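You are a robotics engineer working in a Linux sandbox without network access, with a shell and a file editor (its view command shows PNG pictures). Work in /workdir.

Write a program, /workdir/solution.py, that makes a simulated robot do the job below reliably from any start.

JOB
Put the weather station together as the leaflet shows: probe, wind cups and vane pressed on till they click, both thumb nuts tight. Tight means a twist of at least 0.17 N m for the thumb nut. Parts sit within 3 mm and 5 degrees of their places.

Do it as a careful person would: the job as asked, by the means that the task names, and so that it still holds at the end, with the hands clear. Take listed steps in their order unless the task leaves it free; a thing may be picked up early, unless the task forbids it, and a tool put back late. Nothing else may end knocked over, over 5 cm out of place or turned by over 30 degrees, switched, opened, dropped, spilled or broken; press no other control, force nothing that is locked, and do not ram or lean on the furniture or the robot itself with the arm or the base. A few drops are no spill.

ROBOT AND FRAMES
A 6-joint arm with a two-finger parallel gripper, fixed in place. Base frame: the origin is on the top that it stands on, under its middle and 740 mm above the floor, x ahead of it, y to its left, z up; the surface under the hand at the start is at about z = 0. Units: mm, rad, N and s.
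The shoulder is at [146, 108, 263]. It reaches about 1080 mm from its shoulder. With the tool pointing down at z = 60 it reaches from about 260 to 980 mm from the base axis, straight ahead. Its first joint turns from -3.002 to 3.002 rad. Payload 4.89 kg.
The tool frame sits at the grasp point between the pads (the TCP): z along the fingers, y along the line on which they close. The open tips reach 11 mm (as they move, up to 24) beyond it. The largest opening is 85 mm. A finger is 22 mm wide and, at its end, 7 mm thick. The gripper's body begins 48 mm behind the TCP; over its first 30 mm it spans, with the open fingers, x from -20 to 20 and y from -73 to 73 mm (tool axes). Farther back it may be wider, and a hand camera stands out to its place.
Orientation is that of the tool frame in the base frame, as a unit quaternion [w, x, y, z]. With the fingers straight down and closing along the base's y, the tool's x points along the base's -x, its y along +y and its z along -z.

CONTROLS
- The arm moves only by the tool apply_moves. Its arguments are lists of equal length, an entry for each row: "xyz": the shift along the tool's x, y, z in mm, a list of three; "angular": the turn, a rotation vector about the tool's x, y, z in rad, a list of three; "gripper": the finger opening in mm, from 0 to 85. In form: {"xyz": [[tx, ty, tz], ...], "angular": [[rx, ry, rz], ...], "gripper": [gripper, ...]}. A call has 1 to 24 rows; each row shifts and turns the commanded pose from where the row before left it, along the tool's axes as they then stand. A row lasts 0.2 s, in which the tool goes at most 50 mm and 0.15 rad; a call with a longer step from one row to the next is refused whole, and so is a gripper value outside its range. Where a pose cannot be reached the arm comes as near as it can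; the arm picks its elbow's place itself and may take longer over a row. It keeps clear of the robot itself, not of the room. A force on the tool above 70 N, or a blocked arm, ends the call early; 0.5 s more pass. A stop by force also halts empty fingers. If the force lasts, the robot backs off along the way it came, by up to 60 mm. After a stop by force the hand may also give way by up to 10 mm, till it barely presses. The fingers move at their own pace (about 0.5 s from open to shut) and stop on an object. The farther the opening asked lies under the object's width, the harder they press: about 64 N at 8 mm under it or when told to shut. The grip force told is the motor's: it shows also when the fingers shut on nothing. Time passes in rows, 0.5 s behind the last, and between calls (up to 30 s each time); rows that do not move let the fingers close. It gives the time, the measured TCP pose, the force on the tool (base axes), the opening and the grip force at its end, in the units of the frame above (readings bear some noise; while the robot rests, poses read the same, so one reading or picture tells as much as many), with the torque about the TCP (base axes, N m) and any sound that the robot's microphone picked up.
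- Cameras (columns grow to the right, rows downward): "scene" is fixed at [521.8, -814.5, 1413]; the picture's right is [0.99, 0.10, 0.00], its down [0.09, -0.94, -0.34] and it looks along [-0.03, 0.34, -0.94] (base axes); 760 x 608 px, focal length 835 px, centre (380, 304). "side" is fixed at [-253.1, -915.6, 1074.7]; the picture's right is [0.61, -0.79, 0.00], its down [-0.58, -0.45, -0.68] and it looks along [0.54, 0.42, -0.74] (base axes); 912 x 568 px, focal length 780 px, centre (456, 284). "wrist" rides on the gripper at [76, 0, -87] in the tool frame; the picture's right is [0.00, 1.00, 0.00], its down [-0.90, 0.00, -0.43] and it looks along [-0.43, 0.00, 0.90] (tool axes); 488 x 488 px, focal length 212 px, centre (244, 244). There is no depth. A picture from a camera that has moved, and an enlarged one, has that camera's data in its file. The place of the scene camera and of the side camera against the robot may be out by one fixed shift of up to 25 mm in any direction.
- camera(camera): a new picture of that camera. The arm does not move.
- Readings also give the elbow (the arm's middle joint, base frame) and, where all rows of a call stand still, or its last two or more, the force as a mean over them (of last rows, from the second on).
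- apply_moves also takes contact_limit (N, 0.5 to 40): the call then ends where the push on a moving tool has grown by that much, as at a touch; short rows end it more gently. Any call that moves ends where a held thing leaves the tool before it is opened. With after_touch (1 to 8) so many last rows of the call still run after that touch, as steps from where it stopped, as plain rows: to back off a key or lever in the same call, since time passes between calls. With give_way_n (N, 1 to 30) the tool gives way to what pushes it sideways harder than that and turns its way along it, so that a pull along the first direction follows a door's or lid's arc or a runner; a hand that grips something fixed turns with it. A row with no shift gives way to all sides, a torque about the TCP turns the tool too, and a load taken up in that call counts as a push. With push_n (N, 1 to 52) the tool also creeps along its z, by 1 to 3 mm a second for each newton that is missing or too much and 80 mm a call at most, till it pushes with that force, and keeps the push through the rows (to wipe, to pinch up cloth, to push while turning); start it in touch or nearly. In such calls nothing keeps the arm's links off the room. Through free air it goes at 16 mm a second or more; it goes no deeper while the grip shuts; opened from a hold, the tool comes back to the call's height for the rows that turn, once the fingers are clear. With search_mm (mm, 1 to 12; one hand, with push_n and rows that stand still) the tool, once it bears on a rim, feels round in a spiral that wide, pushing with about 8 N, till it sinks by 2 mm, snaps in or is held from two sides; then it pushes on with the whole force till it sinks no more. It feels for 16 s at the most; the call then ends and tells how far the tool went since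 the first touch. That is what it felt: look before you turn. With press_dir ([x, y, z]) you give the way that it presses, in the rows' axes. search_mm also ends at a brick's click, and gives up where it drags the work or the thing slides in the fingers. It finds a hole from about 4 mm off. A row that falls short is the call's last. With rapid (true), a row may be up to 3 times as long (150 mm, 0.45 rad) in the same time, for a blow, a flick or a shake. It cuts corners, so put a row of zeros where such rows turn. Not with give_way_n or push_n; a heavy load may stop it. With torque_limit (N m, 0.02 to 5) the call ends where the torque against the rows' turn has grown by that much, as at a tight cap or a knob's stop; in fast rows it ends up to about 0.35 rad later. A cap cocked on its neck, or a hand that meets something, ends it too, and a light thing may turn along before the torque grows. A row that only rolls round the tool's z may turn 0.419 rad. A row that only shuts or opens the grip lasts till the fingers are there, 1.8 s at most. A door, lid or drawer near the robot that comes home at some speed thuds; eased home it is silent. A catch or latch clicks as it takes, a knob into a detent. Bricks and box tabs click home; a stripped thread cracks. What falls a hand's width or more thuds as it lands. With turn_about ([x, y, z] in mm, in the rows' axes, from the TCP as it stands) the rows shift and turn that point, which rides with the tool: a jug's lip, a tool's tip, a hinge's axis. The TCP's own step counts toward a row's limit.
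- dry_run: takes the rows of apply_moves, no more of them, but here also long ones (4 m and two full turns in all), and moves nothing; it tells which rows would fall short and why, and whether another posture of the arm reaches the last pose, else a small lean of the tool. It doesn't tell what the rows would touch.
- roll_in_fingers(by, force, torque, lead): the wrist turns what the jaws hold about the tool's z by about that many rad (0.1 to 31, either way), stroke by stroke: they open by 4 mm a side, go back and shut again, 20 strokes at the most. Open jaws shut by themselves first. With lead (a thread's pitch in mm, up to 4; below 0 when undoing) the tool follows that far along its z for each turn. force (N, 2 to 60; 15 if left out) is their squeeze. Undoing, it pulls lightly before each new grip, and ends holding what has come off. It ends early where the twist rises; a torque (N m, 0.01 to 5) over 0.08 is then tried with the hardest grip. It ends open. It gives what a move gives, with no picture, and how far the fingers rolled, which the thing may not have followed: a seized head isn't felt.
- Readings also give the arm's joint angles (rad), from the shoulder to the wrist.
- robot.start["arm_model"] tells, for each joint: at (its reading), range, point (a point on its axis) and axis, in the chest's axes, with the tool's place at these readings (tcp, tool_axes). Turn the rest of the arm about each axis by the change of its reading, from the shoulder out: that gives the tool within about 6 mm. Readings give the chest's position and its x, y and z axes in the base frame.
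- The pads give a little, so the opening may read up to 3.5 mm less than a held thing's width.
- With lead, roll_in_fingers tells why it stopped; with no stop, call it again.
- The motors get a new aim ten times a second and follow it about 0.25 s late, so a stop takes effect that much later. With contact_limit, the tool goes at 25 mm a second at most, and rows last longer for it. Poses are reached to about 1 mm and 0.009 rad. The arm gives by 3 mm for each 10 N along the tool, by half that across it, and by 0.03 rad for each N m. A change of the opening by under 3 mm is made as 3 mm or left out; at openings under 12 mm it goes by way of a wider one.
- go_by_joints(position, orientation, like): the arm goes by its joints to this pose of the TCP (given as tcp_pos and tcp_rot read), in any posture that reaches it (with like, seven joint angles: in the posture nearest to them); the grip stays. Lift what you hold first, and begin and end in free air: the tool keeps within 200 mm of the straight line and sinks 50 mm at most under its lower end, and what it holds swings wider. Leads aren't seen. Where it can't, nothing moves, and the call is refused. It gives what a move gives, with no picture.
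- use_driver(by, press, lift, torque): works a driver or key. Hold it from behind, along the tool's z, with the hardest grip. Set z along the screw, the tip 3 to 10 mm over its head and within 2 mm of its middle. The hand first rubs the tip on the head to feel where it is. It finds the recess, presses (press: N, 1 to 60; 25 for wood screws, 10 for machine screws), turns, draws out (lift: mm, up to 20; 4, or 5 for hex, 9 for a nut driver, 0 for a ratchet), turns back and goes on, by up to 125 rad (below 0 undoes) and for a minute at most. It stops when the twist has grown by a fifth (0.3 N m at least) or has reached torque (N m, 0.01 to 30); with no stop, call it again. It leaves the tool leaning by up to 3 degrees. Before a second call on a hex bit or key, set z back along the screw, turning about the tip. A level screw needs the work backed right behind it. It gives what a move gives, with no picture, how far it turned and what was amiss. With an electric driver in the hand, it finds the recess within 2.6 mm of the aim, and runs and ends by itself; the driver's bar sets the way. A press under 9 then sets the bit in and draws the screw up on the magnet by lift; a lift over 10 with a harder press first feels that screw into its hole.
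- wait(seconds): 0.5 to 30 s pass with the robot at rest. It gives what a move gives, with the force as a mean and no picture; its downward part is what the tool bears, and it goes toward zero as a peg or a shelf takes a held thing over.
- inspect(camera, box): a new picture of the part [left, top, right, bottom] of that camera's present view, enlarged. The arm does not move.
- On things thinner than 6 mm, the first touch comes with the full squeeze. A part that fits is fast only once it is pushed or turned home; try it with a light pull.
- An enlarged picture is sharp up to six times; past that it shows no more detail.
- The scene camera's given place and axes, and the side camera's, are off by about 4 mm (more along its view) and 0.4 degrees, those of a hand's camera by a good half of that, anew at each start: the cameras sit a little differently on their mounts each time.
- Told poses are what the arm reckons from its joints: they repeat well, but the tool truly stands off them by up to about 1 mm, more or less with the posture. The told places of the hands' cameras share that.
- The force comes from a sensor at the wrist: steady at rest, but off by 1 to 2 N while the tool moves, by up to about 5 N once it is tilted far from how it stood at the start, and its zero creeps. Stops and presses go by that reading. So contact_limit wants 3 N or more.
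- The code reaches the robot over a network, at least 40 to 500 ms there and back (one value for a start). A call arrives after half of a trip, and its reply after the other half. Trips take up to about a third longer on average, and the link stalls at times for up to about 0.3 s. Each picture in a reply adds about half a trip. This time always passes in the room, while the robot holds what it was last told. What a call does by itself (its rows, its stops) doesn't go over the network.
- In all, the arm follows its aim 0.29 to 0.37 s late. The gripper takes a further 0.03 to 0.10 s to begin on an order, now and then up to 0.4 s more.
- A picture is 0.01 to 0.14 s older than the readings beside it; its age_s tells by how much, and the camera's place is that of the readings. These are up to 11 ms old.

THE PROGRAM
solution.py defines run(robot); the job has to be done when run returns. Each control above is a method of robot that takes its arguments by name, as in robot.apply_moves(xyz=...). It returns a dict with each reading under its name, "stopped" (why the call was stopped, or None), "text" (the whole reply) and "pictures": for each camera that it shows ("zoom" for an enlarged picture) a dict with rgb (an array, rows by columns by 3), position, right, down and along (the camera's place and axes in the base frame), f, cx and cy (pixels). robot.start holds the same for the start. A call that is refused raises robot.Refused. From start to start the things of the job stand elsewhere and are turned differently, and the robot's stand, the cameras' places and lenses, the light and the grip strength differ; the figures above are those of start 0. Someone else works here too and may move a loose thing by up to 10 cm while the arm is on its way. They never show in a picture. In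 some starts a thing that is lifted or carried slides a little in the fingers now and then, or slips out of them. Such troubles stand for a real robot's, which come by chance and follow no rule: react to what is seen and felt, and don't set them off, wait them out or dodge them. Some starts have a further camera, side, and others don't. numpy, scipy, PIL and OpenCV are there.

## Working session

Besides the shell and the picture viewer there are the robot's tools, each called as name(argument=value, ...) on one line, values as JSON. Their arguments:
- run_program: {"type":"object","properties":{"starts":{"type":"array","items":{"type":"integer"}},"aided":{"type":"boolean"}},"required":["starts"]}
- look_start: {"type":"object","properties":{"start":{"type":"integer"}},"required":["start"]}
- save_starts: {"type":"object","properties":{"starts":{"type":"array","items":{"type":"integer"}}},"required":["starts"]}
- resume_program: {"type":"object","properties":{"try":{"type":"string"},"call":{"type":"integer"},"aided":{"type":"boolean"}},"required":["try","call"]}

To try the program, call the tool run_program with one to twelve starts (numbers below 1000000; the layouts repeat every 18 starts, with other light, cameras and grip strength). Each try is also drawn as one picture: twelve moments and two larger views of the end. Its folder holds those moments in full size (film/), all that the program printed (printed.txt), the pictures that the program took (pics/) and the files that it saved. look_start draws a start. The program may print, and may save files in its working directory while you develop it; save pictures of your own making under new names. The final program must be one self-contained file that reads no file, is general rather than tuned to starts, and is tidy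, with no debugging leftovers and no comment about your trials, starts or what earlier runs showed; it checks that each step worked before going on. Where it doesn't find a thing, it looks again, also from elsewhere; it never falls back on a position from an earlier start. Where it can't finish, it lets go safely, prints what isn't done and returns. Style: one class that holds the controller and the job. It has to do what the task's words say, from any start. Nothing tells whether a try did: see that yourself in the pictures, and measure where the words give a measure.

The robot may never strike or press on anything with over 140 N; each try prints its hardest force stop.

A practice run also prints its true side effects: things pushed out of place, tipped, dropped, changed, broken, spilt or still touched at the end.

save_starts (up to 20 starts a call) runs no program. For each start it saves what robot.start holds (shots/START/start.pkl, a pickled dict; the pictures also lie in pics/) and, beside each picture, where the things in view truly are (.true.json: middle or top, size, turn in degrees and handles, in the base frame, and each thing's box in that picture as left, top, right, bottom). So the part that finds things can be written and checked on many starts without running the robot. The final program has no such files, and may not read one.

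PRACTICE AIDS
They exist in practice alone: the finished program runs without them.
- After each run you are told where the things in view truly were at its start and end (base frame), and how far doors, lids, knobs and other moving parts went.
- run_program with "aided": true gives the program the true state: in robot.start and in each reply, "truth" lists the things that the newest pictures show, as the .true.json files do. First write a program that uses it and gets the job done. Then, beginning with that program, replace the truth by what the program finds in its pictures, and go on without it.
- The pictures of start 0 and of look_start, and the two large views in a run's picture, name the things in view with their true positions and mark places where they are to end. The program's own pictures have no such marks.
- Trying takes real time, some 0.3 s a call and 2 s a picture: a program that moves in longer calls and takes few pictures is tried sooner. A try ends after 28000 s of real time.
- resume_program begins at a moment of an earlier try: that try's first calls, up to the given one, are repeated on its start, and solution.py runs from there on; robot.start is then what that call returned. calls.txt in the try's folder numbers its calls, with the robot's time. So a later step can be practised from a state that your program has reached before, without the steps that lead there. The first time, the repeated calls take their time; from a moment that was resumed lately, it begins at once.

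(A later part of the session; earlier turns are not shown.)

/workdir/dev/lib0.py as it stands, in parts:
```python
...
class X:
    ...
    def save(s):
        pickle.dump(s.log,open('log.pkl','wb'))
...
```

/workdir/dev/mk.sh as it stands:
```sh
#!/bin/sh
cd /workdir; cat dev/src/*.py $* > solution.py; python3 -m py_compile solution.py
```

run_program(starts=[294,295,296], aided=true)

```text
start 294: the program ran to its end; ended at 972 s after 523 calls; force stops 0; side effects: none; picture: runs/065_start294/film.png
truly, at the start (base frame, mm): weather station base middle [318.0, -494.0, 66.0], turned 92.0 degrees; louver plate middle [356.0, -910.0, 8.0], turned -87.0 degrees; louver plate middle [171.0, -589.0, 8.0], turned -111.0 degrees; louver plate middle [374.0, -725.0, 8.0], turned 84.0 degrees; solar lid middle [213.0, -978.0, 9.0], turned -1.0 degrees; rain funnel middle [164.0, -456.0, 30.0], turned 142.0 degrees; temperature probe middle [391.0, -801.0, 8.0], turned -159.0 degrees; thumb nut middle [450.0, -318.0, 7.0], turned -178.0 degrees; thumb nut middle [405.0, -534.0, 7.0], turned 1.0 degrees; wind cup wheel middle [370.0, -214.0, 25.0], turned -109.0 degrees; wind vane middle [341.0, -70.0, 14.0], turned -22.0 degrees; weather station leaflet middle [-32.0, -446.0, 133.0], turned 94.0 degrees; probe holder middle [260.0, -750.0, 12.0], turned 90.0 degrees
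truly, at the end (base frame, mm): weather station base middle [318.0, -494.0, 66.0], turned 92.0 degrees; louver plate middle [320.0, -536.0, 96.0], turned -87.0 degrees; louver plate middle [320.0, -536.0, 64.0], turned -88.0 degrees; louver plate middle [320.0, -536.0, 80.0], turned 92.0 degrees; solar lid middle [320.0, -537.0, 113.0], turned 92.0 degrees; rain funnel middle [317.0, -451.0, 94.0], turned 158.0 degrees; temperature probe middle [320.0, -537.0, 80.0], turned 93.0 degrees; thumb nut middle [288.0, -537.0, 133.0], turned 142.0 degrees; thumb nut middle [352.0, -535.0, 133.0], turned -15.0 degrees; wind cup wheel middle [312.0, -653.0, 120.0], turned -148.0 degrees; wind vane middle [313.0, -341.0, 120.0], turned 92.0 degrees; weather station leaflet middle [-32.0, -446.0, 133.0], turned 94.0 degrees
thumb nut 1: DROPPED 1
rain funnel: DROPPED 1
rain funnel: DROPPED 2
The weather station is assembled.

start 295: the program ran to its end; ended at 1127 s after 546 calls; force stops 0; side effects: none; picture: runs/065_start295/film.png
truly, at the start (base frame, mm): weather station base middle [523.0, 185.0, 66.0], turned 46.0 degrees; louver plate middle [291.0, 126.0, 8.0], turned -46.0 degrees; louver plate middle [473.0, -52.0, 8.0], turned -37.0 degrees; louver plate middle [310.0, -126.0, 8.0], turned 51.0 degrees; solar lid middle [238.0, -234.0, 9.0], turned 142.0 degrees; rain funnel middle [488.0, 381.0, 30.0], turned -88.0 degrees; temperature probe middle [365.0, 220.0, 8.0], turned -78.0 degrees; thumb nut middle [514.0, 33.0, 7.0], turned -78.0 degrees; thumb nut middle [549.0, 70.0, 7.0], turned -147.0 degrees; wind cup wheel middle [670.0, 106.0, 25.0], turned -24.0 degrees; wind vane middle [865.0, 442.0, 14.0], turned -69.0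 degrees; weather station leaflet middle [286.0, 438.0, 133.0], turned 40.0 degrees
truly, at the end (base frame, mm): weather station base middle [523.0, 185.0, 66.0], turned 46.0 degrees; louver plate middle [494.0, 154.0, 96.0], turned -134.0 degrees; louver plate middle [495.0, 154.0, 64.0], turned -134.0 degrees; louver plate middle [494.0, 155.0, 80.0], turned 46.0 degrees; solar lid middle [494.0, 155.0, 113.0], turned -134.0 degrees; rain funnel middle [553.0, 215.0, 94.0], turned 48.0 degrees; temperature probe middle [494.0, 154.0, 80.0], turned -137.0 degrees; thumb nut middle [517.0, 132.0, 133.0], turned -122.0 degrees; thumb nut middle [471.0, 176.0, 133.0], turned 60.0 degrees; wind cup wheel middle [428.0, 84.0, 120.0], turned 46.0 degrees; wind vane middle [629.0, 295.0, 120.0], turned 46.0 degrees; weather station leaflet middle [286.0, 438.0, 133.0], turned 40.0 degrees
thumb nut 2: DROPPED 1
rain funnel: DROPPED 1
rain funnel: DROPPED 2
The weather station is assembled.

start 296: the program ran to its end; ended at 1484 s after 713 calls; force stops 0; side effects: none; picture: runs/065_start296/film.png
truly, at the start (base frame, mm): weather station base middle [576.0, 163.0, 66.0], turned 42.0 degrees; louver plate middle [242.0, -302.0, 8.0], turned 90.0 degrees; louver plate middle [414.0, -73.0, 8.0], turned -51.0 degrees; louver plate middle [463.0, -179.0, 8.0], turned 35.0 degrees; solar lid middle [328.0, -230.0, 9.0], turned -132.0 degrees; rain funnel middle [507.0, 311.0, 30.0], turned 18.0 degrees; temperature probe middle [571.0, 2.0, 8.0], turned 41.0 degrees; thumb nut middle [735.0, 65.0, 7.0], turned 147.0 degrees; thumb nut middle [381.0, 119.0, 7.0], turned -122.0 degrees; wind cup wheel middle [773.0, 349.0, 25.0],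 turned 50.0 degrees; wind vane middle [813.0, 484.0, 14.0], turned -53.0 degrees; weather station leaflet middle [303.0, 371.0, 133.0], turned 52.0 degrees
truly, at the end (base frame, mm): weather station base middle [576.0, 162.0, 66.0], turned 42.0 degrees; louver plate middle [545.0, 134.0, 96.0], turned 41.0 degrees; louver plate middle [544.0, 134.0, 80.0], turned -138.0 degrees; louver plate middle [545.0, 134.0, 64.0], turned 42.0 degrees; solar lid middle [545.0, 134.0, 113.0], turned -139.0 degrees; rain funnel middle [608.0, 190.0, 94.0], turned 169.0 degrees; temperature probe middle [544.0, 134.0, 80.0], turned -138.0 degrees; thumb nut middle [565.0, 110.0, 133.0], turned -124.0 degrees; thumb nut middle [523.0, 158.0, 133.0], turned -127.0 degrees; wind cup wheel middle [472.0, 70.0, 120.0], turned 42.0 degrees; wind vane middle [690.0, 264.0, 120.0], turned 42.0 degrees
thumb nut 1: it has slipped out of the fingers
thumb nut 1: DROPPED 2
thumb nut 1: the fingers did not close on the nut
thumb nut 2: DROPPED 1
thumb nut 2: DROPPED 2
thumb nut 2: it has slipped out of the fingers
rain funnel: DROPPED 1
rain funnel: DROPPED 2
wind vane: it has slipped out of the fingers
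The weather station is assembled.
```

```bash
cd /workdir && for s in 294 295 296; do echo == $s; grep -n "inject\|DROP\|^!\|TRUTH\|>put_down\|>drag\|among.*lean 1[0-9][0-9]" runs/065_start$s/log.txt; done
```

```text
== 294
90:>drag plate #126
140:inject True 0.0
141:DROP to 90.0
156:inject False 90.0
219:inject True 0.0
220:DROP to 90.0
235:inject True 90.0
236:DROP to 180.0
247:  among 0.98 lean 180.0
249:  among 0.98 lean 180.0
256:>put_down rain funnel #390
345:TRUTH [('probe', 1)]
== 295
159:inject True 0.0
160:DROP to 90.0
175:inject False 90.0
202:inject True 0.0
203:DROP to 90.0
218:inject True 90.0
219:DROP to 180.0
229:  among 0.88 lean 180.0
231:  among 0.88 lean 180.0
238:>put_down rain funnel #372
344:TRUTH [('probe', 1)]
== 296
133:inject True 0.0
134:DROP to 90.0
138:!pick RuntimeError('it has slipped out of the fingers') tcp [733. 101.  67.] F [ 1.7 -1.3  0.9]
147:inject True 0.0
148:DROP to 90.0
163:inject True 90.0
164:DROP to 180.0
167:!pick RuntimeError('the fingers did not close on the nut') tcp [577. 546.  62.] F [ 1.9 -2.3  0.7]
205:inject True 0.0
206:DROP to 90.0
221:inject True 90.0
222:DROP to 180.0
233:  among 0.76 lean 180.0
235:  among 0.78 lean 180.0
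240:!pick RuntimeError('it has slipped out of the fingers') tcp [632. 397.  56.] F [ 0.9 -1.5  0.8]
245:  among 0.67 lean 180.0
247:  among 0.68 lean 180.0
254:>put_down thumb nut 2 #394
288:inject True 0.0
289:DROP to 90.0
304:inject True 90.0
305:DROP to 180.0
324:>put_down rain funnel #518
394:!check_station RuntimeError('it has slipped out of the fingers') tcp [787. 464. 200.] F [-1.   0.2 -1.1]
395:!set_on RuntimeError('it has slipped out of the fingers') tcp [787. 464. 200.] F [-1.   0.2 -1.1]
409:>put_down wind vane #648
444:TRUTH []
```

```bash
cd /workdir && dev/mk.sh && awk 'length>120' solution.py; python3 -m pyflakes solution.py 2>&1 | head; python3 - <<'E'
import ast,re
src=open('/workdir/solution.py').read()
t=ast.parse(src)
names=set()
for n in ast.walk(t):
    if isinstance(n,(ast.FunctionDef,ast.ClassDef)): names.add(n.name)
for n in t.body:
    if isinstance(n,ast.Assign):
        for x in ast.walk(n.targets[0]):
            if isinstance(x,ast.Name): names.add(x.id)
    if isinstance(n,(ast.Import,ast.ImportFrom)):
        for a in n.names: names.add((a.asname or a.name).split('.')[0])
print('unused',[n for n in names if len(re.findall(r'\b'+n+r'\b',src))<2])
print('classes',[n.name for n in ast.walk(t) if isinstance(n,ast.ClassDef)])
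print([l for l in src.splitlines() if re.search(r'open\(|pickle|truth|log\(|TODO|start \d|run \d',l)])
E
wc -l solution.py; sed -n 1,40p solution.py; cp -r dev/src dev/src_065; cp solution.py dev/final_066.py
```

```text
python3.13: No module named pyflakes
unused ['run', '__init__']
classes ['Assembler']
['        tint = np.log(redder / light)']
1980 solution.py
"""Assembles the weather station: probe, louver plates, lid, thumb nuts, funnel, cups and vane.

Parts are found by colour and outline, measured by fitting their edges in enlarged pictures of
the hand camera, measured again in the fingers, and set in place by touch.
Lengths are in mm, angles in rad, forces in N; poses are 4 x 4 matrices.
"""
from contextlib import suppress
from functools import lru_cache
from itertools import islice, product
from types import SimpleNamespace

import cv2
import numpy as np
from scipy.spatial.distance import cdist
from scipy.spatial.transform import Rotation

PI = np.pi
X, Y, Z = np.eye(3)
COMPASS = np.array([(np.cos(angle), np.sin(angle), 0) for angle in (np.arange(16) + .5) * PI / 8])


def altered(record, **changes):
    return SimpleNamespace(**{**vars(record), **changes})


# ---------------------------------------------------------------- poses

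def pose(at=(0, 0, 0), turn=(0, 0, 0)):
    """The pose with this place and this rotation vector."""
    out = np.eye(4)
    out[:3, :3] = cv2.Rodrigues(np.array(turn, float))[0]
    out[:3, 3] = at
    return out


def spin(axis, angle):
    return pose(turn=axis * angle)


def inverse(frame):
```

run_program(starts=[310,311,312,313,314,315,316,317,318,319])

```text
start 310: the program ran to its end; ended at 1197 s after 447 calls; force stops 0; side effects: none; picture: runs/066_start310/film.png
truly, at the start (base frame, mm): weather station base middle [482.0, 88.0, 66.0], turned 46.0 degrees; louver plate middle [243.0, -151.0, 8.0], turned 62.0 degrees; louver plate middle [460.0, -122.0, 8.0], turned 172.0 degrees; louver plate middle [343.0, -274.0, 8.0], turned 45.0 degrees; solar lid middle [194.0, -318.0, 9.0], turned 58.0 degrees; rain funnel middle [660.0, 256.0, 30.0], turned 121.0 degrees; temperature probe middle [375.0, -234.0, 8.0], turned 33.0 degrees; thumb nut middle [798.0, 140.0, 7.0], turned -83.0 degrees; thumb nut middle [661.0, 122.0, 7.0], turned -137.0 degrees; wind cup wheel middle [856.0, 282.0, 25.0], turned 61.0 degrees; wind vane middle [677.0, 448.0, 14.0], turned 71.0 degrees; weather station leaflet middle [281.0, 309.0, 133.0], turned 45.0 degrees
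truly, at the end (base frame, mm): weather station base middle [481.0, 88.0, 66.0], turned 46.0 degrees; louver plate middle [453.0, 57.0, 96.0], turned 46.0 degrees; louver plate middle [452.0, 57.0, 64.0], turned -133.0 degrees; louver plate middle [452.0, 57.0, 80.0], turned 47.0 degrees; solar lid middle [452.0, 57.0, 113.0], turned 47.0 degrees; rain funnel middle [511.0, 119.0, 94.0], turned 47.0 degrees; temperature probe middle [452.0, 57.0, 80.0], turned 46.0 degrees; thumb nut middle [429.0, 79.0, 127.0], turned -87.0 degrees; thumb nut middle [475.0, 35.0, 127.0], turned 159.0 degrees; wind cup wheel middle [385.0, -12.0, 120.0], turned 47.0 degrees; wind vane middle [587.0, 198.0, 120.0], turned 47.0 degrees; weather station leaflet middle [285.0, 307.0, 133.0], turned 45.0 degrees
The weather station is assembled.

start 311: the program ran to its end; ended at 1353 s after 573 calls; force stops 0; side effects: none; picture: runs/066_start311/film.png
truly, at the start (base frame, mm): weather station base middle [300.0, -397.0, 66.0], turned 90.0 degrees; louver plate middle [164.0, -668.0, 8.0], turned 147.0 degrees; louver plate middle [414.0, -645.0, 8.0], turned -16.0 degrees; louver plate middle [410.0, -799.0, 8.0], turned -174.0 degrees; solar lid middle [299.0, -815.0, 9.0], turned -85.0 degrees; rain funnel middle [156.0, -335.0, 30.0], turned 26.0 degrees; temperature probe middle [369.0, -925.0, 8.0], turned -65.0 degrees; thumb nut middle [472.0, -492.0, 7.0], turned 178.0 degrees; thumb nut middle [385.0, -321.0, 7.0], turned -115.0 degrees; wind cup wheel middle [467.0, -149.0, 25.0], turned 41.0 degrees; wind vane middle [330.0, -81.0, 14.0], turned -94.0 degrees; probe holder middle [260.0, -650.0, 12.0], turned 90.0 degrees; weather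 station leaflet middle [-42.0, -435.0, 133.0], turned 79.0 degrees
truly, at the end (base frame, mm): weather station base middle [300.0, -397.0, 66.0], turned 90.0 degrees; louver plate middle [300.0, -440.0, 64.0], turned -90.0 degrees; louver plate middle [300.0, -440.0, 80.0], turned 90.0 degrees; louver plate middle [300.0, -440.0, 96.0], turned -90.0 degrees; solar lid middle [300.0, -440.0, 113.0], turned -90.0 degrees; rain funnel middle [300.0, -355.0, 94.0], turned -4.0 degrees; temperature probe middle [300.0, -440.0, 81.0], turned -46.0 degrees; thumb nut middle [332.0, -440.0, 127.0], turned -179.0 degrees; thumb nut middle [268.0, -440.0, 127.0], turned 177.0 degrees; wind cup wheel middle [312.0, -556.0, 120.0], turned -30.0 degrees; wind vane middle [300.0, -245.0, 120.0], turned 91.0 degrees; weather station leaflet middle [-42.0, -435.0, 133.0], turned 79.0 degrees
probe: it has slipped out of the fingers
thumb nut 1: it has slipped out of the fingers
The weather station is assembled.

start 312: the program ran to its end; ended at 1319 s after 560 calls; force stops 0; side effects: none; picture: runs/066_start312/film.png
truly, at the start (base frame, mm): weather station base middle [318.0, -494.0, 66.0], turned 92.0 degrees; louver plate middle [356.0, -910.0, 8.0], turned -87.0 degrees; louver plate middle [170.0, -589.0, 8.0], turned -111.0 degrees; louver plate middle [374.0, -726.0, 8.0], turned 84.0 degrees; solar lid middle [212.0, -979.0, 9.0], turned -1.0 degrees; rain funnel middle [164.0, -456.0, 30.0], turned 142.0 degrees; temperature probe middle [391.0, -801.0, 8.0], turned -159.0 degrees; thumb nut middle [449.0, -318.0, 7.0], turned -178.0 degrees; thumb nut middle [405.0, -534.0, 7.0], turned 1.0 degrees; wind cup wheel middle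 [370.0, -214.0, 25.0], turned -109.0 degrees; wind vane middle [341.0, -70.0, 14.0], turned -22.0 degrees; weather station leaflet middle [-32.0, -446.0, 133.0], turned 94.0 degrees
truly, at the end (base frame, mm): weather station base middle [318.0, -494.0, 66.0], turned 92.0 degrees; louver plate middle [320.0, -536.0, 80.0], turned 92.0 degrees; louver plate middle [320.0, -536.0, 96.0], turned -88.0 degrees; louver plate middle [319.0, -536.0, 64.0], turned 92.0 degrees; solar lid middle [320.0, -536.0, 113.0], turned 92.0 degrees; rain funnel middle [316.0, -451.0, 94.0], turned 112.0 degrees; temperature probe middle [319.0, -536.0, 80.0], turned 102.0 degrees; thumb nut middle [287.0, -537.0, 127.0], turned 138.0 degrees; thumb nut middle [351.0, -535.0, 127.0], turned -8.0 degrees; wind cup wheel middle [312.0, -653.0, 120.0], turned -148.0 degrees; wind vane middle [312.0, -341.0, 120.0], turned 92.0 degrees; weather station leaflet middle [-32.0, -446.0, 133.0], turned 94.0 degrees
louver plate 1: the plate is no longer where it was
louver plate 2: it has slipped out of the fingers
wind vane: it has slipped out of the fingers
The weather station is assembled.

start 313: the program ran to its end; ended at 1023 s after 439 calls; force stops 0; side effects: none; picture: runs/066_start313/film.png
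truly, at the start (base frame, mm): weather station base middle [523.0, 185.0, 66.0], turned 46.0 degrees; louver plate middle [291.0, 126.0, 8.0], turned -46.0 degrees; louver plate middle [473.0, -52.0, 8.0], turned -37.0 degrees; louver plate middle [310.0, -126.0, 8.0], turned 51.0 degrees; solar lid middle [238.0, -234.0, 9.0], turned 142.0 degrees; rain funnel middle [488.0, 381.0, 30.0], turned -88.0 degrees; temperature probe middle [365.0, 220.0, 8.0], turned -78.0 degrees; thumb nut middle [514.0, 33.0, 7.0], turned -78.0 degrees; thumb nut middle [549.0, 70.0, 7.0], turned -147.0 degrees; wind cup wheel middle [670.0, 106.0, 25.0], turned -24.0 degrees; wind vane middle [865.0, 442.0, 14.0], turned -69.0 degrees; probe holder middle [325.0, 28.0, 12.0], turned 45.0 degrees
truly, at the end (base frame, mm): weather station base middle [523.0, 185.0, 66.0], turned 46.0 degrees; louver plate middle [494.0, 154.0, 96.0], turned -134.0 degrees; louver plate middle [494.0, 154.0, 64.0], turned -134.0 degrees; louver plate middle [494.0, 154.0, 80.0], turned 46.0 degrees; solar lid middle [494.0, 154.0, 113.0], turned -134.0 degrees; rain funnel middle [553.0, 216.0, 94.0], turned -132.0 degrees; temperature probe middle [493.0, 154.0, 80.0], turned -135.0 degrees; thumb nut middle [470.0, 176.0, 127.0], turned -165.0 degrees; thumb nut middle [517.0, 132.0, 127.0], turned 178.0 degrees; wind cup wheel middle [427.0, 85.0, 120.0], turned 46.0 degrees; wind vane middle [628.0, 295.0, 120.0], turned 46.0 degrees; weather station leaflet middle [286.0, 438.0, 133.0], turned 40.0 degrees
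The weather station is assembled.

start 314: the program ran to its end; ended at 1196 s after 480 calls; force stops 0; side effects: none; picture: runs/066_start314/film.png
truly, at the start (base frame, mm): weather station base middle [576.0, 163.0, 66.0], turned 42.0 degrees; louver plate middle [242.0, -302.0, 8.0], turned 90.0 degrees; louver plate middle [414.0, -73.0, 8.0], turned -51.0 degrees; louver plate middle [463.0, -179.0, 8.0], turned 35.0 degrees; solar lid middle [328.0, -230.0, 9.0], turned -132.0 degrees; rain funnel middle [507.0, 311.0, 30.0], turned 18.0 degrees; temperature probe middle [571.0, 2.0, 8.0], turned 41.0 degrees; thumb nut middle [735.0, 65.0, 7.0], turned 147.0 degrees; thumb nut middle [381.0, 119.0, 7.0], turned -122.0 degrees; wind cup wheel middle [773.0, 349.0, 25.0], turned 50.0 degrees; wind vane middle [813.0, 484.0, 14.0], turned -53.0 degrees; probe holder middle [361.0, -7.0, 12.0], turned 45.0 degrees
truly, at the end (base frame, mm): weather station base middle [576.0, 162.0, 66.0], turned 42.0 degrees; louver plate middle [545.0, 134.0, 96.0], turned -139.0 degrees; louver plate middle [544.0, 135.0, 80.0], turned -139.0 degrees; louver plate middle [545.0, 134.0, 64.0], turned 41.0 degrees; solar lid middle [544.0, 134.0, 113.0], turned -138.0 degrees; rain funnel middle [608.0, 190.0, 94.0], turned 60.0 degrees; temperature probe middle [544.0, 134.0, 80.0], turned -139.0 degrees; thumb nut middle [565.0, 110.0, 127.0], turned 72.0 degrees; thumb nut middle [523.0, 158.0, 127.0], turned 171.0 degrees; wind cup wheel middle [472.0, 70.0, 120.0], turned 42.0 degrees; wind vane middle [690.0, 264.0, 120.0], turned 41.0 degrees; weather station leaflet middle [303.0, 371.0, 133.0], turned 52.0 degrees
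louver plate 3: the plate is no longer where it was
wind vane: the station is not to be seen where it was
The weather station is assembled.

start 315: the program ran to its end; ended at 1387 s after 525 calls; force stops 0; side effects: none; picture: runs/066_start315/film.png
truly, at the start (base frame, mm): weather station base middle [511.0, 78.0, 66.0], turned 44.0 degrees; louver plate middle [196.0, -58.0, 8.0], turned 39.0 degrees; louver plate middle [483.0, -115.0, 8.0], turned -15.0 degrees; louver plate middle [178.0, -402.0, 8.0], turned 76.0 degrees; solar lid middle [220.0, -268.0, 9.0], turned 56.0 degrees; rain funnel middle [520.0, 279.0, 30.0], turned -23.0 degrees; temperature probe middle [391.0, -43.0, 8.0], turned -148.0 degrees; thumb nut middle [283.0, -222.0, 7.0], turned -144.0 degrees; thumb nut middle [367.0, 120.0, 7.0], turned -51.0 degrees; wind cup wheel middle [887.0, 329.0, 25.0], turned 22.0 degrees; wind vane middle [756.0, 412.0, 14.0], turned 12.0 degrees; weather station leaflet middle [276.0, 298.0, 133.0], turned 56.0 degrees
truly, at the end (base frame, mm): weather station base middle [538.0, 101.0, 66.0], turned 43.0 degrees; louver plate middle [508.0, 72.0, 96.0], turned 44.0 degrees; louver plate middle [507.0, 72.0, 64.0], turned 43.0 degrees; louver plate middle [508.0, 72.0, 80.0], turned 43.0 degrees; solar lid middle [508.0, 71.0, 113.0], turned -137.0 degrees; rain funnel middle [569.0, 130.0, 94.0], turned 16.0 degrees; temperature probe middle [507.0, 72.0, 80.0], turned -120.0 degrees; thumb nut middle [485.0, 95.0, 127.0], turned 150.0 degrees; thumb nut middle [529.0, 49.0, 127.0], turned -117.0 degrees; wind cup wheel middle [437.0, 5.0, 120.0], turned 44.0 degrees; wind vane middle [649.0, 206.0, 120.0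], turned 43.0 degrees; weather station leaflet middle [277.0, 300.0, 133.0], turned 55.0 degrees
thumb nut 2: it has slipped out of the fingers
The weather station is assembled.

start 316: the program ran to its end; ended at 1138 s after 516 calls; force stops 0; side effects: none; picture: runs/066_start316/film.png
truly, at the start (base frame, mm): weather station base middle [597.0, 160.0, 66.0], turned 45.0 degrees; louver plate middle [463.0, 218.0, 8.0], turned 67.0 degrees; louver plate middle [461.0, -112.0, 8.0], turned 35.0 degrees; louver plate middle [387.0, -275.0, 8.0], turned 123.0 degrees; solar lid middle [298.0, -205.0, 9.0], turned -123.0 degrees; rain funnel middle [659.0, 500.0, 30.0], turned -55.0 degrees; temperature probe middle [231.0, -211.0, 7.0], turned -171.0 degrees; thumb nut middle [673.0, -12.0, 7.0], turned 174.0 degrees; thumb nut middle [761.0, 411.0, 7.0], turned 23.0 degrees; wind cup wheel middle [790.0, 162.0, 25.0], turned 146.0 degrees; wind vane middle [879.0, 546.0, 14.0], turned -58.0 degrees; weather station leaflet middle [280.0, 358.0, 133.0], turned 55.0 degrees
truly, at the end (base frame, mm): weather station base middle [596.0, 160.0, 66.0], turned 45.0 degrees; louver plate middle [566.0, 130.0, 64.0], turned 45.0 degrees; louver plate middle [566.0, 130.0, 96.0], turned 45.0 degrees; louver plate middle [565.0, 130.0, 80.0], turned -135.0 degrees; solar lid middle [566.0, 130.0, 113.0], turned -135.0 degrees; rain funnel middle [626.0, 190.0, 94.0], turned -35.0 degrees; temperature probe middle [566.0, 130.0, 80.0], turned -32.0 degrees; thumb nut middle [588.0, 107.0, 127.0], turned -165.0 degrees; thumb nut middle [543.0, 153.0, 127.0], turned -43.0 degrees; wind cup wheel middle [475.0, 56.0, 120.0], turned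 165.0 degrees; wind vane middle [704.0, 268.0, 120.0], turned 45.0 degrees; weather station leaflet middle [277.0, 359.0, 133.0], turned 55.0 degrees
rain funnel: it has slipped out of the fingers
The weather station is assembled.

start 317: the program ran to its end; ended at 1153 s after 499 calls; force stops 0; side effects: none; picture: runs/066_start317/film.png
truly, at the start (base frame, mm): weather station base middle [483.0, 65.0, 66.0], turned 52.0 degrees; louver plate middle [296.0, 88.0, 8.0], turned 62.0 degrees; louver plate middle [356.0, -161.0, 8.0], turned 46.0 degrees; louver plate middle [232.0, -214.0, 8.0], turned -155.0 degrees; solar lid middle [182.0, -385.0, 9.0], turned -71.0 degrees; rain funnel middle [634.0, 275.0, 30.0], turned -107.0 degrees; temperature probe middle [474.0, -187.0, 8.0], turned -21.0 degrees; thumb nut middle [430.0, 179.0, 7.0], turned -66.0 degrees; thumb nut middle [691.0, 96.0, 7.0], turned -69.0 degrees; wind cup wheel middle [786.0, 253.0, 25.0], turned 47.0 degrees; wind vane middle [606.0, 437.0, 14.0], turned -144.0 degrees; probe holder middle [290.0, -78.0, 12.0], turned 45.0 degrees
truly, at the end (base frame, mm): weather station base middle [482.0, 64.0, 66.0], turned 51.0 degrees; louver plate middle [456.0, 31.0, 80.0], turned 52.0 degrees; louver plate middle [456.0, 32.0, 64.0], turned 51.0 degrees; louver plate middle [457.0, 31.0, 96.0], turned -129.0 degrees; solar lid middle [456.0, 31.0, 113.0], turned 52.0 degrees; rain funnel middle [509.0, 98.0, 94.0], turned -176.0 degrees; temperature probe middle [456.0, 31.0, 80.0], turned -129.0 degrees; thumb nut middle [431.0, 51.0, 127.0], turned -124.0 degrees; thumb nut middle [481.0, 11.0, 127.0], turned -131.0 degrees; wind cup wheel middle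 [396.0, -44.0, 120.0], turned 52.0 degrees; wind vane middle [577.0, 183.0, 120.0], turned 52.0 degrees; weather station leaflet middle [292.0, 346.0, 133.0], turned 48.0 degrees
louver plate 2: the plate is no longer where it was
The weather station is assembled.

start 318: the program ran to its end; ended at 1004 s after 424 calls; force stops 0; side effects: none; picture: runs/066_start318/film.png
truly, at the start (base frame, mm): weather station base middle [567.0, 131.0, 66.0], turned 46.0 degrees; louver plate middle [222.0, -8.0, 8.0], turned 118.0 degrees; louver plate middle [566.0, -51.0, 8.0], turned -31.0 degrees; louver plate middle [354.0, -136.0, 8.0], turned -40.0 degrees; solar lid middle [323.0, -288.0, 9.0], turned -134.0 degrees; rain funnel middle [533.0, 366.0, 30.0], turned 23.0 degrees; temperature probe middle [656.0, 58.0, 8.0], turned -27.0 degrees; thumb nut middle [466.0, 193.0, 7.0], turned 54.0 degrees; thumb nut middle [447.0, 256.0, 7.0], turned -175.0 degrees; wind cup wheel middle [849.0, 200.0, 25.0], turned -7.0 degrees; wind vane middle [963.0, 429.0, 14.0], turned -115.0 degrees; weather station leaflet middle [371.0, 422.0, 133.0], turned 45.0 degrees
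truly, at the end (base frame, mm): weather station base middle [566.0, 131.0, 66.0], turned 46.0 degrees; louver plate middle [537.0, 100.0, 96.0], turned -134.0 degrees; louver plate middle [537.0, 100.0, 64.0], turned -133.0 degrees; louver plate middle [537.0, 100.0, 80.0], turned 47.0 degrees; solar lid middle [537.0, 100.0, 113.0], turned -134.0 degrees; rain funnel middle [596.0, 162.0, 94.0], turned -51.0 degrees; temperature probe middle [537.0, 100.0, 80.0], turned -134.0 degrees; thumb nut middle [560.0, 78.0, 127.0], turned -14.0 degrees; thumb nut middle [514.0, 123.0, 127.0], turned 86.0 degrees; wind cup wheel middle [465.0, 8.0, 120.0], turned -74.0 degrees; wind vane middle [672.0, 241.0, 120.0], turned 46.0 degrees; weather station leaflet middle [371.0, 422.0, 133.0], turned 45.0 degrees
The weather station is assembled.

start 319: the program ran to its end; ended at 1043 s after 447 calls; force stops 0; side effects: none; picture: runs/066_start319/film.png
truly, at the start (base frame, mm): weather station base middle [567.0, 143.0, 66.0], turned 45.0 degrees; louver plate middle [273.0, -95.0, 8.0], turned 66.0 degrees; louver plate middle [629.0, 22.0, 8.0], turned 31.0 degrees; louver plate middle [417.0, -153.0, 8.0], turned -29.0 degrees; solar lid middle [250.0, -235.0, 9.0], turned 167.0 degrees; rain funnel middle [665.0, 482.0, 30.0], turned -124.0 degrees; temperature probe middle [417.0, -18.0, 8.0], turned -149.0 degrees; thumb nut middle [431.0, 235.0, 7.0], turned 9.0 degrees; thumb nut middle [741.0, 118.0, 7.0], turned -131.0 degrees; wind cup wheel middle [786.0, 326.0, 25.0], turned 56.0 degrees; wind vane middle [933.0, 414.0, 14.0], turned -169.0 degrees; weather station leaflet middle [305.0, 339.0, 133.0], turned 45.0 degrees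; probe holder middle [361.0, -7.0, 12.0], turned 45.0 degrees
truly, at the end (base frame, mm): weather station base middle [567.0, 143.0, 66.0], turned 45.0 degrees; louver plate middle [537.0, 112.0, 96.0], turned 45.0 degrees; louver plate middle [538.0, 113.0, 64.0], turned -135.0 degrees; louver plate middle [537.0, 113.0, 80.0], turned 45.0 degrees; solar lid middle [537.0, 113.0, 113.0], turned -135.0 degrees; rain funnel middle [597.0, 174.0, 94.0], turned 161.0 degrees; temperature probe middle [537.0, 113.0, 80.0], turned -94.0 degrees; thumb nut middle [514.0, 136.0, 127.0], turned -89.0 degrees; thumb nut middle [560.0, 90.0, 127.0], turned 161.0 degrees; wind cup wheel middle [469.0, 45.0, 120.0], turned 45.0 degrees; wind vane middle [675.0, 251.0, 120.0], turned 44.0 degrees; weather station leaflet middle [305.0, 339.0, 133.0], turned 45.0 degrees
The weather station is assembled.
```

```bash
cd /workdir; cat dev/ends.py; ls runs/066_start310 runs/066_start310/film; python3 dev/ends.py 066; for s in 310 311 312 313 314 315 316 317 318 319; do echo "== $s"; grep -i "roll_in" runs/066_start$s/calls.txt | cut -c1-260 | tail -8; done | head -60
```

```text
import sys,glob,re,json
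from PIL import Image, ImageDraw
import numpy as np
run=sys.argv[1]; starts=sys.argv[2:] or [d.split('start')[1] for d in sorted(glob.glob(f'runs/{run}_start*'))]
tiles=[]
for s in starts:
    d=f'runs/{run}_start{s}'
    f=sorted(glob.glob(d+'/film/*.png'))[-1]
    im=Image.open(f).convert('RGB'); a=np.asarray(im).astype(int)
    red=(a[...,0]>a[...,1]+45)&(a[...,0]>a[...,2]+45)&(abs(a[...,1]-a[...,2])<25)
    ys,xs=np.nonzero(red)
    cx,cy=(np.median(xs),np.median(ys)) if len(xs) else (im.width/2,im.height/2)
    r=210
    t=im.crop((int(cx-r),int(cy-r*.75),int(cx+r),int(cy+r*.75))).resize((560,420),Image.LANCZOS)
    ImageDraw.Draw(t).text((4,4),s,fill='yellow'); tiles.append(t)
c=3; W=Image.new('RGB',(560*c,420*((len(tiles)+c-1)//c)))
for k,t in enumerate(tiles): W.paste(t,(560*(k%c),420*(k//c)))
W.save('dev/view/a.png')
runs/066_start310:
calls.txt
film
film.png
pics
printed.txt
solution.py

runs/066_start310/film:
00_0s.png
01_34s.png
02_57s.png
03_117s.png
04_171s.png
05_213s.png
06_295s.png
07_368s.png
08_605s.png
09_922s.png
10_1024s.png
11_1197s.png
== 310
224 535.0 s roll_in_fingers
231 605.2 s roll_in_fingers
237 647.1 s roll_in_fingers
292 806.8 s roll_in_fingers
299 876.2 s roll_in_fingers
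302 913.4 s roll_in_fingers
== 311
308 669.9 s roll_in_fingers
313 742.7 s roll_in_fingers
316 761.2 s roll_in_fingers
371 916.1 s roll_in_fingers
375 983.4 s roll_in_fingers
382 1025.8 s roll_in_fingers
== 312
299 643.5 s roll_in_fingers
306 714.1 s roll_in_fingers
309 752.5 s roll_in_fingers
361 892.9 s roll_in_fingers
368 963.9 s roll_in_fingers
371 1000.4 s roll_in_fingers
== 313
219 442.7 s roll_in_fingers
221 507.4 s roll_in_fingers
223 543.9 s roll_in_fingers
280 679.5 s roll_in_fingers
286 755.2 s roll_in_fingers
289 792.9 s roll_in_fingers
== 314
246 554.0 s roll_in_fingers
248 615.0 s roll_in_fingers
255 657.7 s roll_in_fingers
307 797.9 s roll_in_fingers
314 866.8 s roll_in_fingers
321 911.2 s roll_in_fingers
== 315
287 693.5 s roll_in_fingers
294 763.8 s roll_in_fingers
301 805.8 s roll_in_fingers
381 1018.9 s roll_in_fingers
383 1081.7 s roll_in_fingers
390 1125.2 s roll_in_fingers
== 316
238 461.5 s roll_in_fingers
240 522.6 s roll_in_fingers
247 560.2 s roll_in_fingers
300 691.6 s roll_in_fingers
307 765.2 s roll_in_fingers
314 796.2 s roll_in_fingers
== 317
296 588.0 s roll_in_fingers
303 656.6 s roll_in_fingers
305 690.8 s roll_in_fingers
353 823.2 s roll_in_fingers
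360 892.6 s roll_in_fingers
367 931.7 s roll_in_fingers
== 318
214 442.2 s roll_in_fingers
221 521.0 s roll_in_fingers
223 546.1 s roll_in_fingers
```

View /workdir/dev/view/a.png

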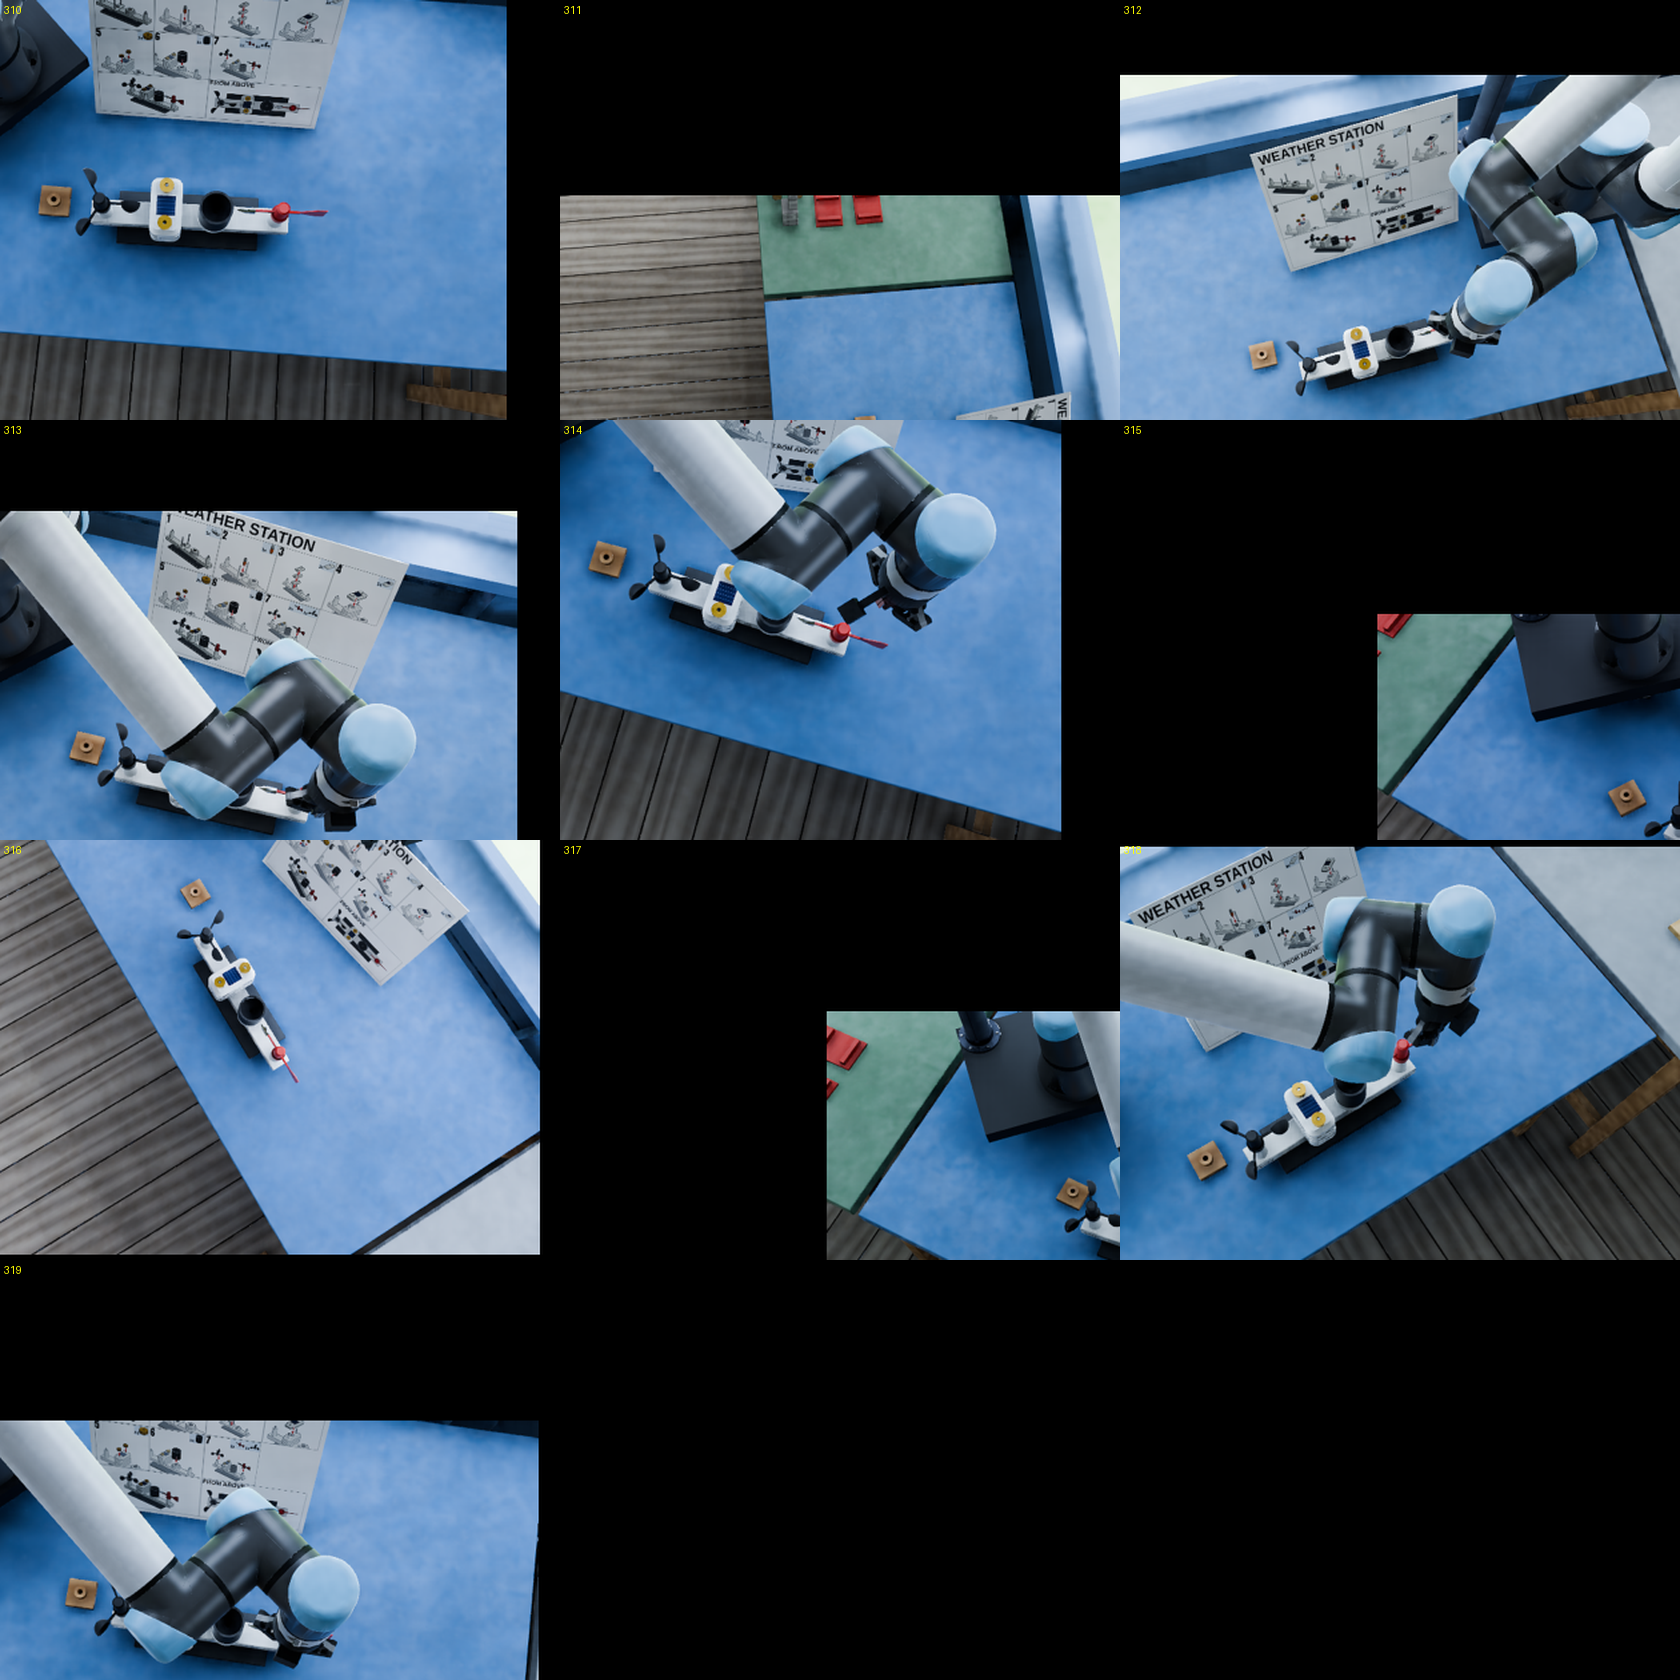

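```bash
cd /workdir && ls runs/066_start316/pics | tail -12; ls runs/066_start316/pics | wc -l; tail -12 runs/066_start316/calls.txt; python3 - <<'E'
import glob
from PIL import Image, ImageDraw
W=Image.new('RGB',(5*380,4*380))
for k,s in enumerate(range(310,320)):
    d=f'runs/066_start{s}'
    f=sorted(glob.glob(d+'/pics/*.png')+glob.glob(d+'/pics/*.jpg'))
    t=Image.open(f[-1]).convert('RGB').resize((380,380)); ImageDraw.Draw(t).text((4,4),f'{s} last '+f[-1].split('/')[-1],fill='yellow')
    W.paste(t,(380*(k%5),760*(k//5)))
    t=Image.open(sorted(glob.glob(d+'/film/*.png'))[-1]).convert('RGB'); t.thumbnail((380,380))
    W.paste(t,(380*(k%5),760*(k//5)+380))
W.save('dev/view/a.png')
E
```

```text
520_zoom.json
520_zoom.png
522_zoom.json
522_zoom.png
533_zoom.json
533_zoom.png
552_zoom.json
552_zoom.png
555_wrist.json
555_wrist.png
565_wrist.json
565_wrist.png
228
505 1110.8 s apply_moves
506 1115.0 s apply_moves
507 1115.1 s camera
508 1117.4 s apply_moves
509 1121.9 s apply_moves
510 1126.2 s apply_moves
511 1128.0 s apply_moves
512 1131.1 s apply_moves
513 1133.8 s apply_moves
514 1135.1 s apply_moves
515 1138.0 s apply_moves
516 1138.1 s camera
```

View /workdir/dev/view/a.png

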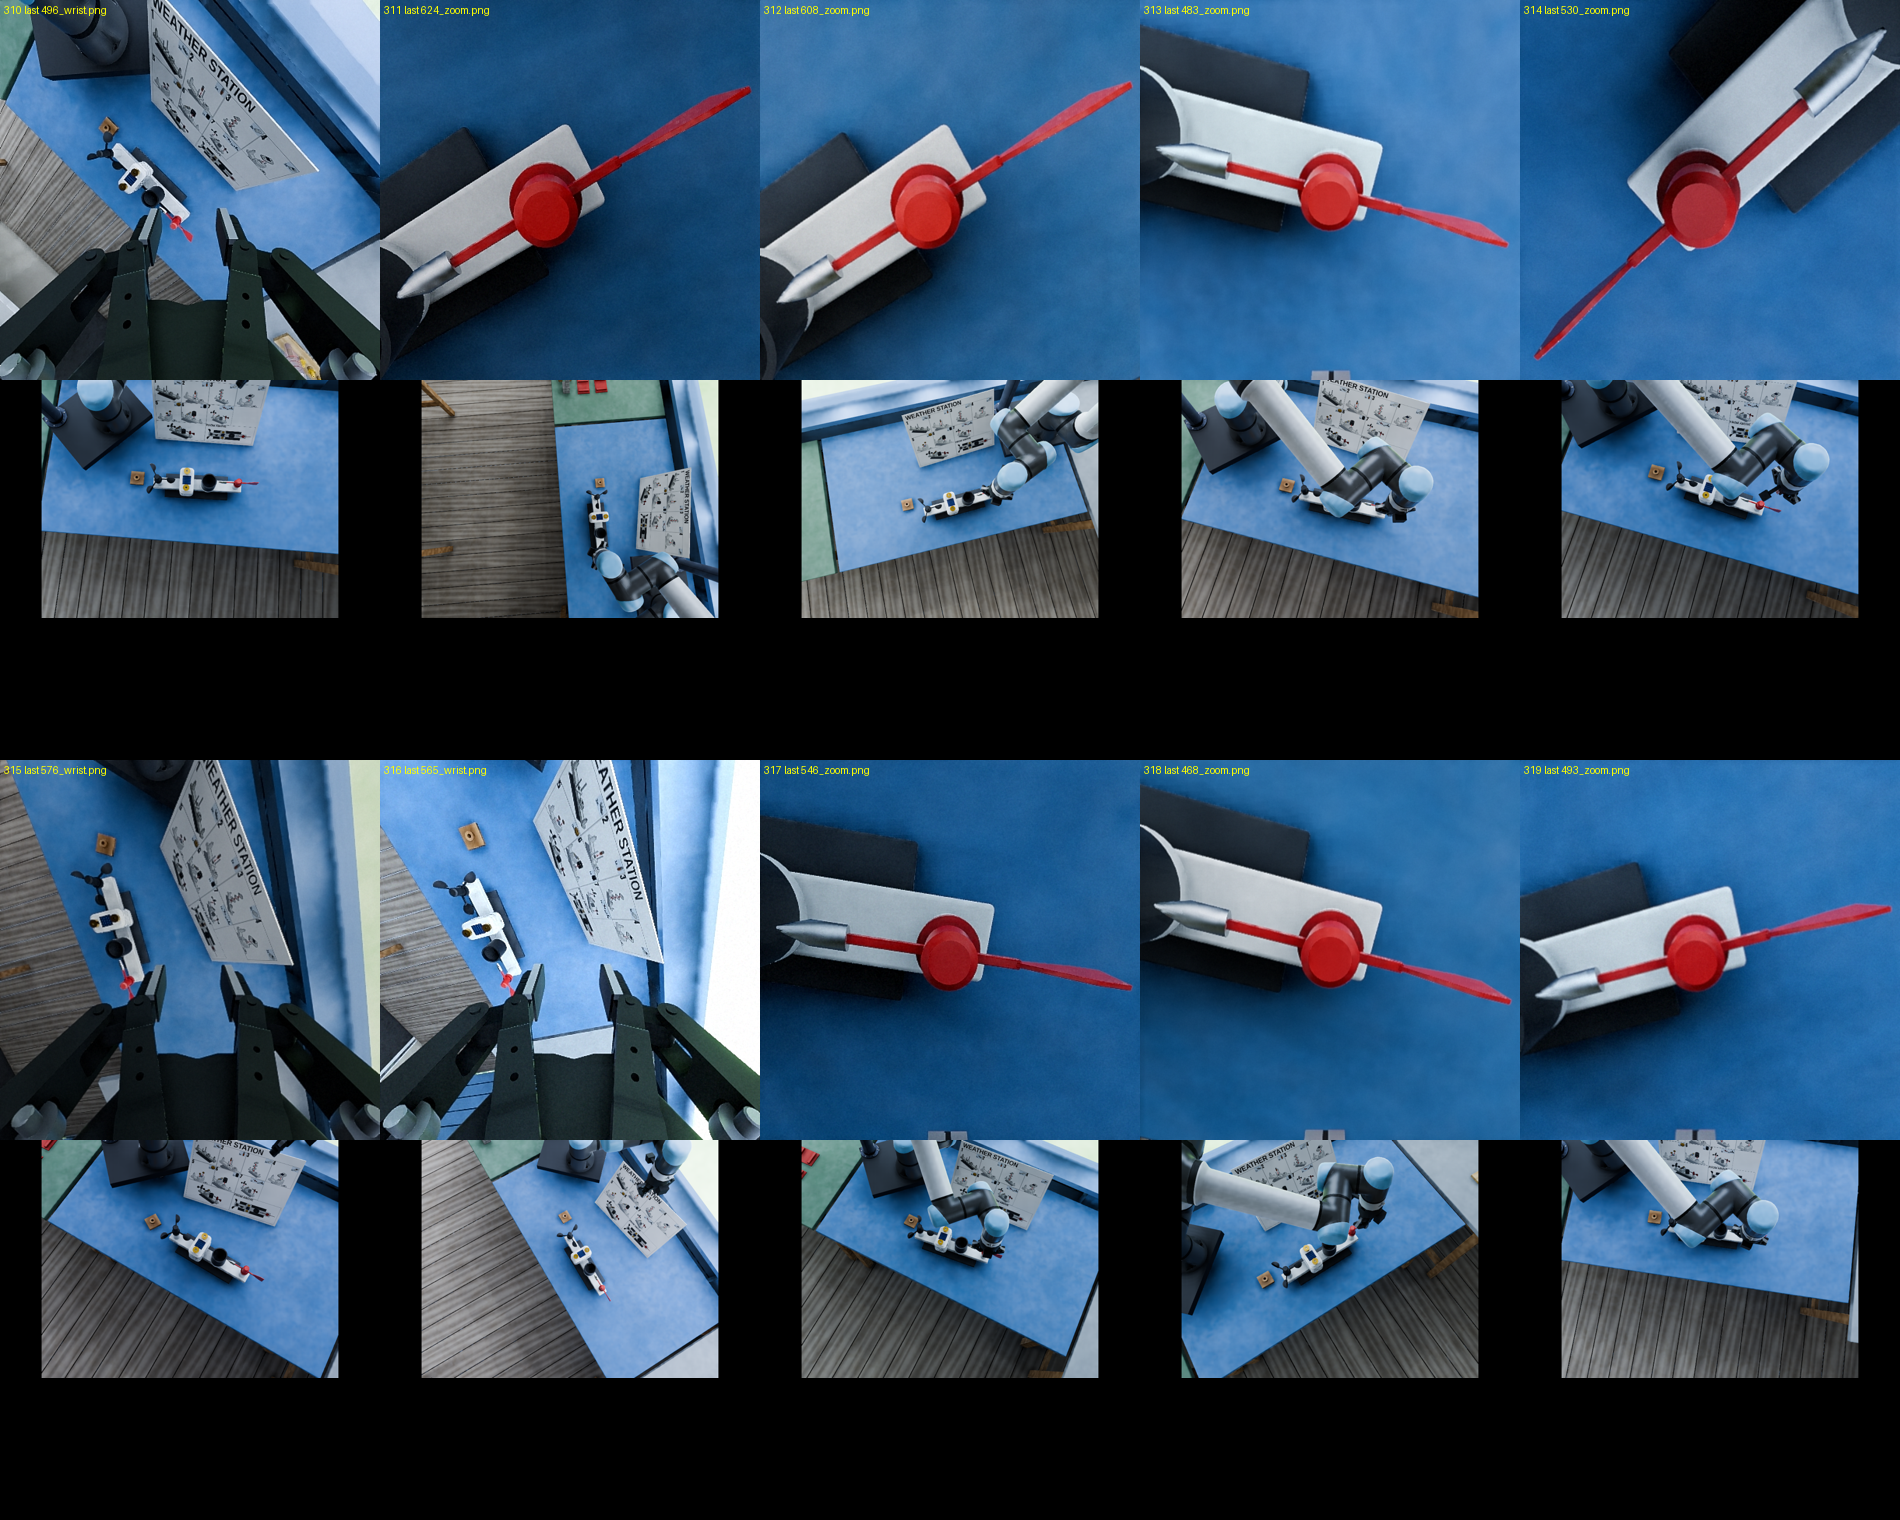

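```bash
cd /workdir && python3 - <<'E'
import glob
from PIL import Image, ImageDraw
f=[x for x in sorted(glob.glob('runs/066_start316/pics/*.png')) if 352<=int(x.split('/')[-1][:3])<=480]
print(len(f))
f2=[x for x in sorted(glob.glob('runs/066_start318/pics/*.png')) if 335<=int(x.split('/')[-1][:3])<=385]
f=f[:22]+f2[:8]
W=Image.new('RGB',(6*310,5*310))
for k,x in enumerate(f):
    t=Image.open(x).convert('RGB').resize((310,310)).point(lambda v:int(255*(v/255)**.6)); ImageDraw.Draw(t).text((4,4),x[14:17]+' '+x.split('/')[-1],fill='yellow')
    W.paste(t,(310*(k%6),310*(k//6)))
W.save('dev/view/a.png')
E
```

```text
29
```

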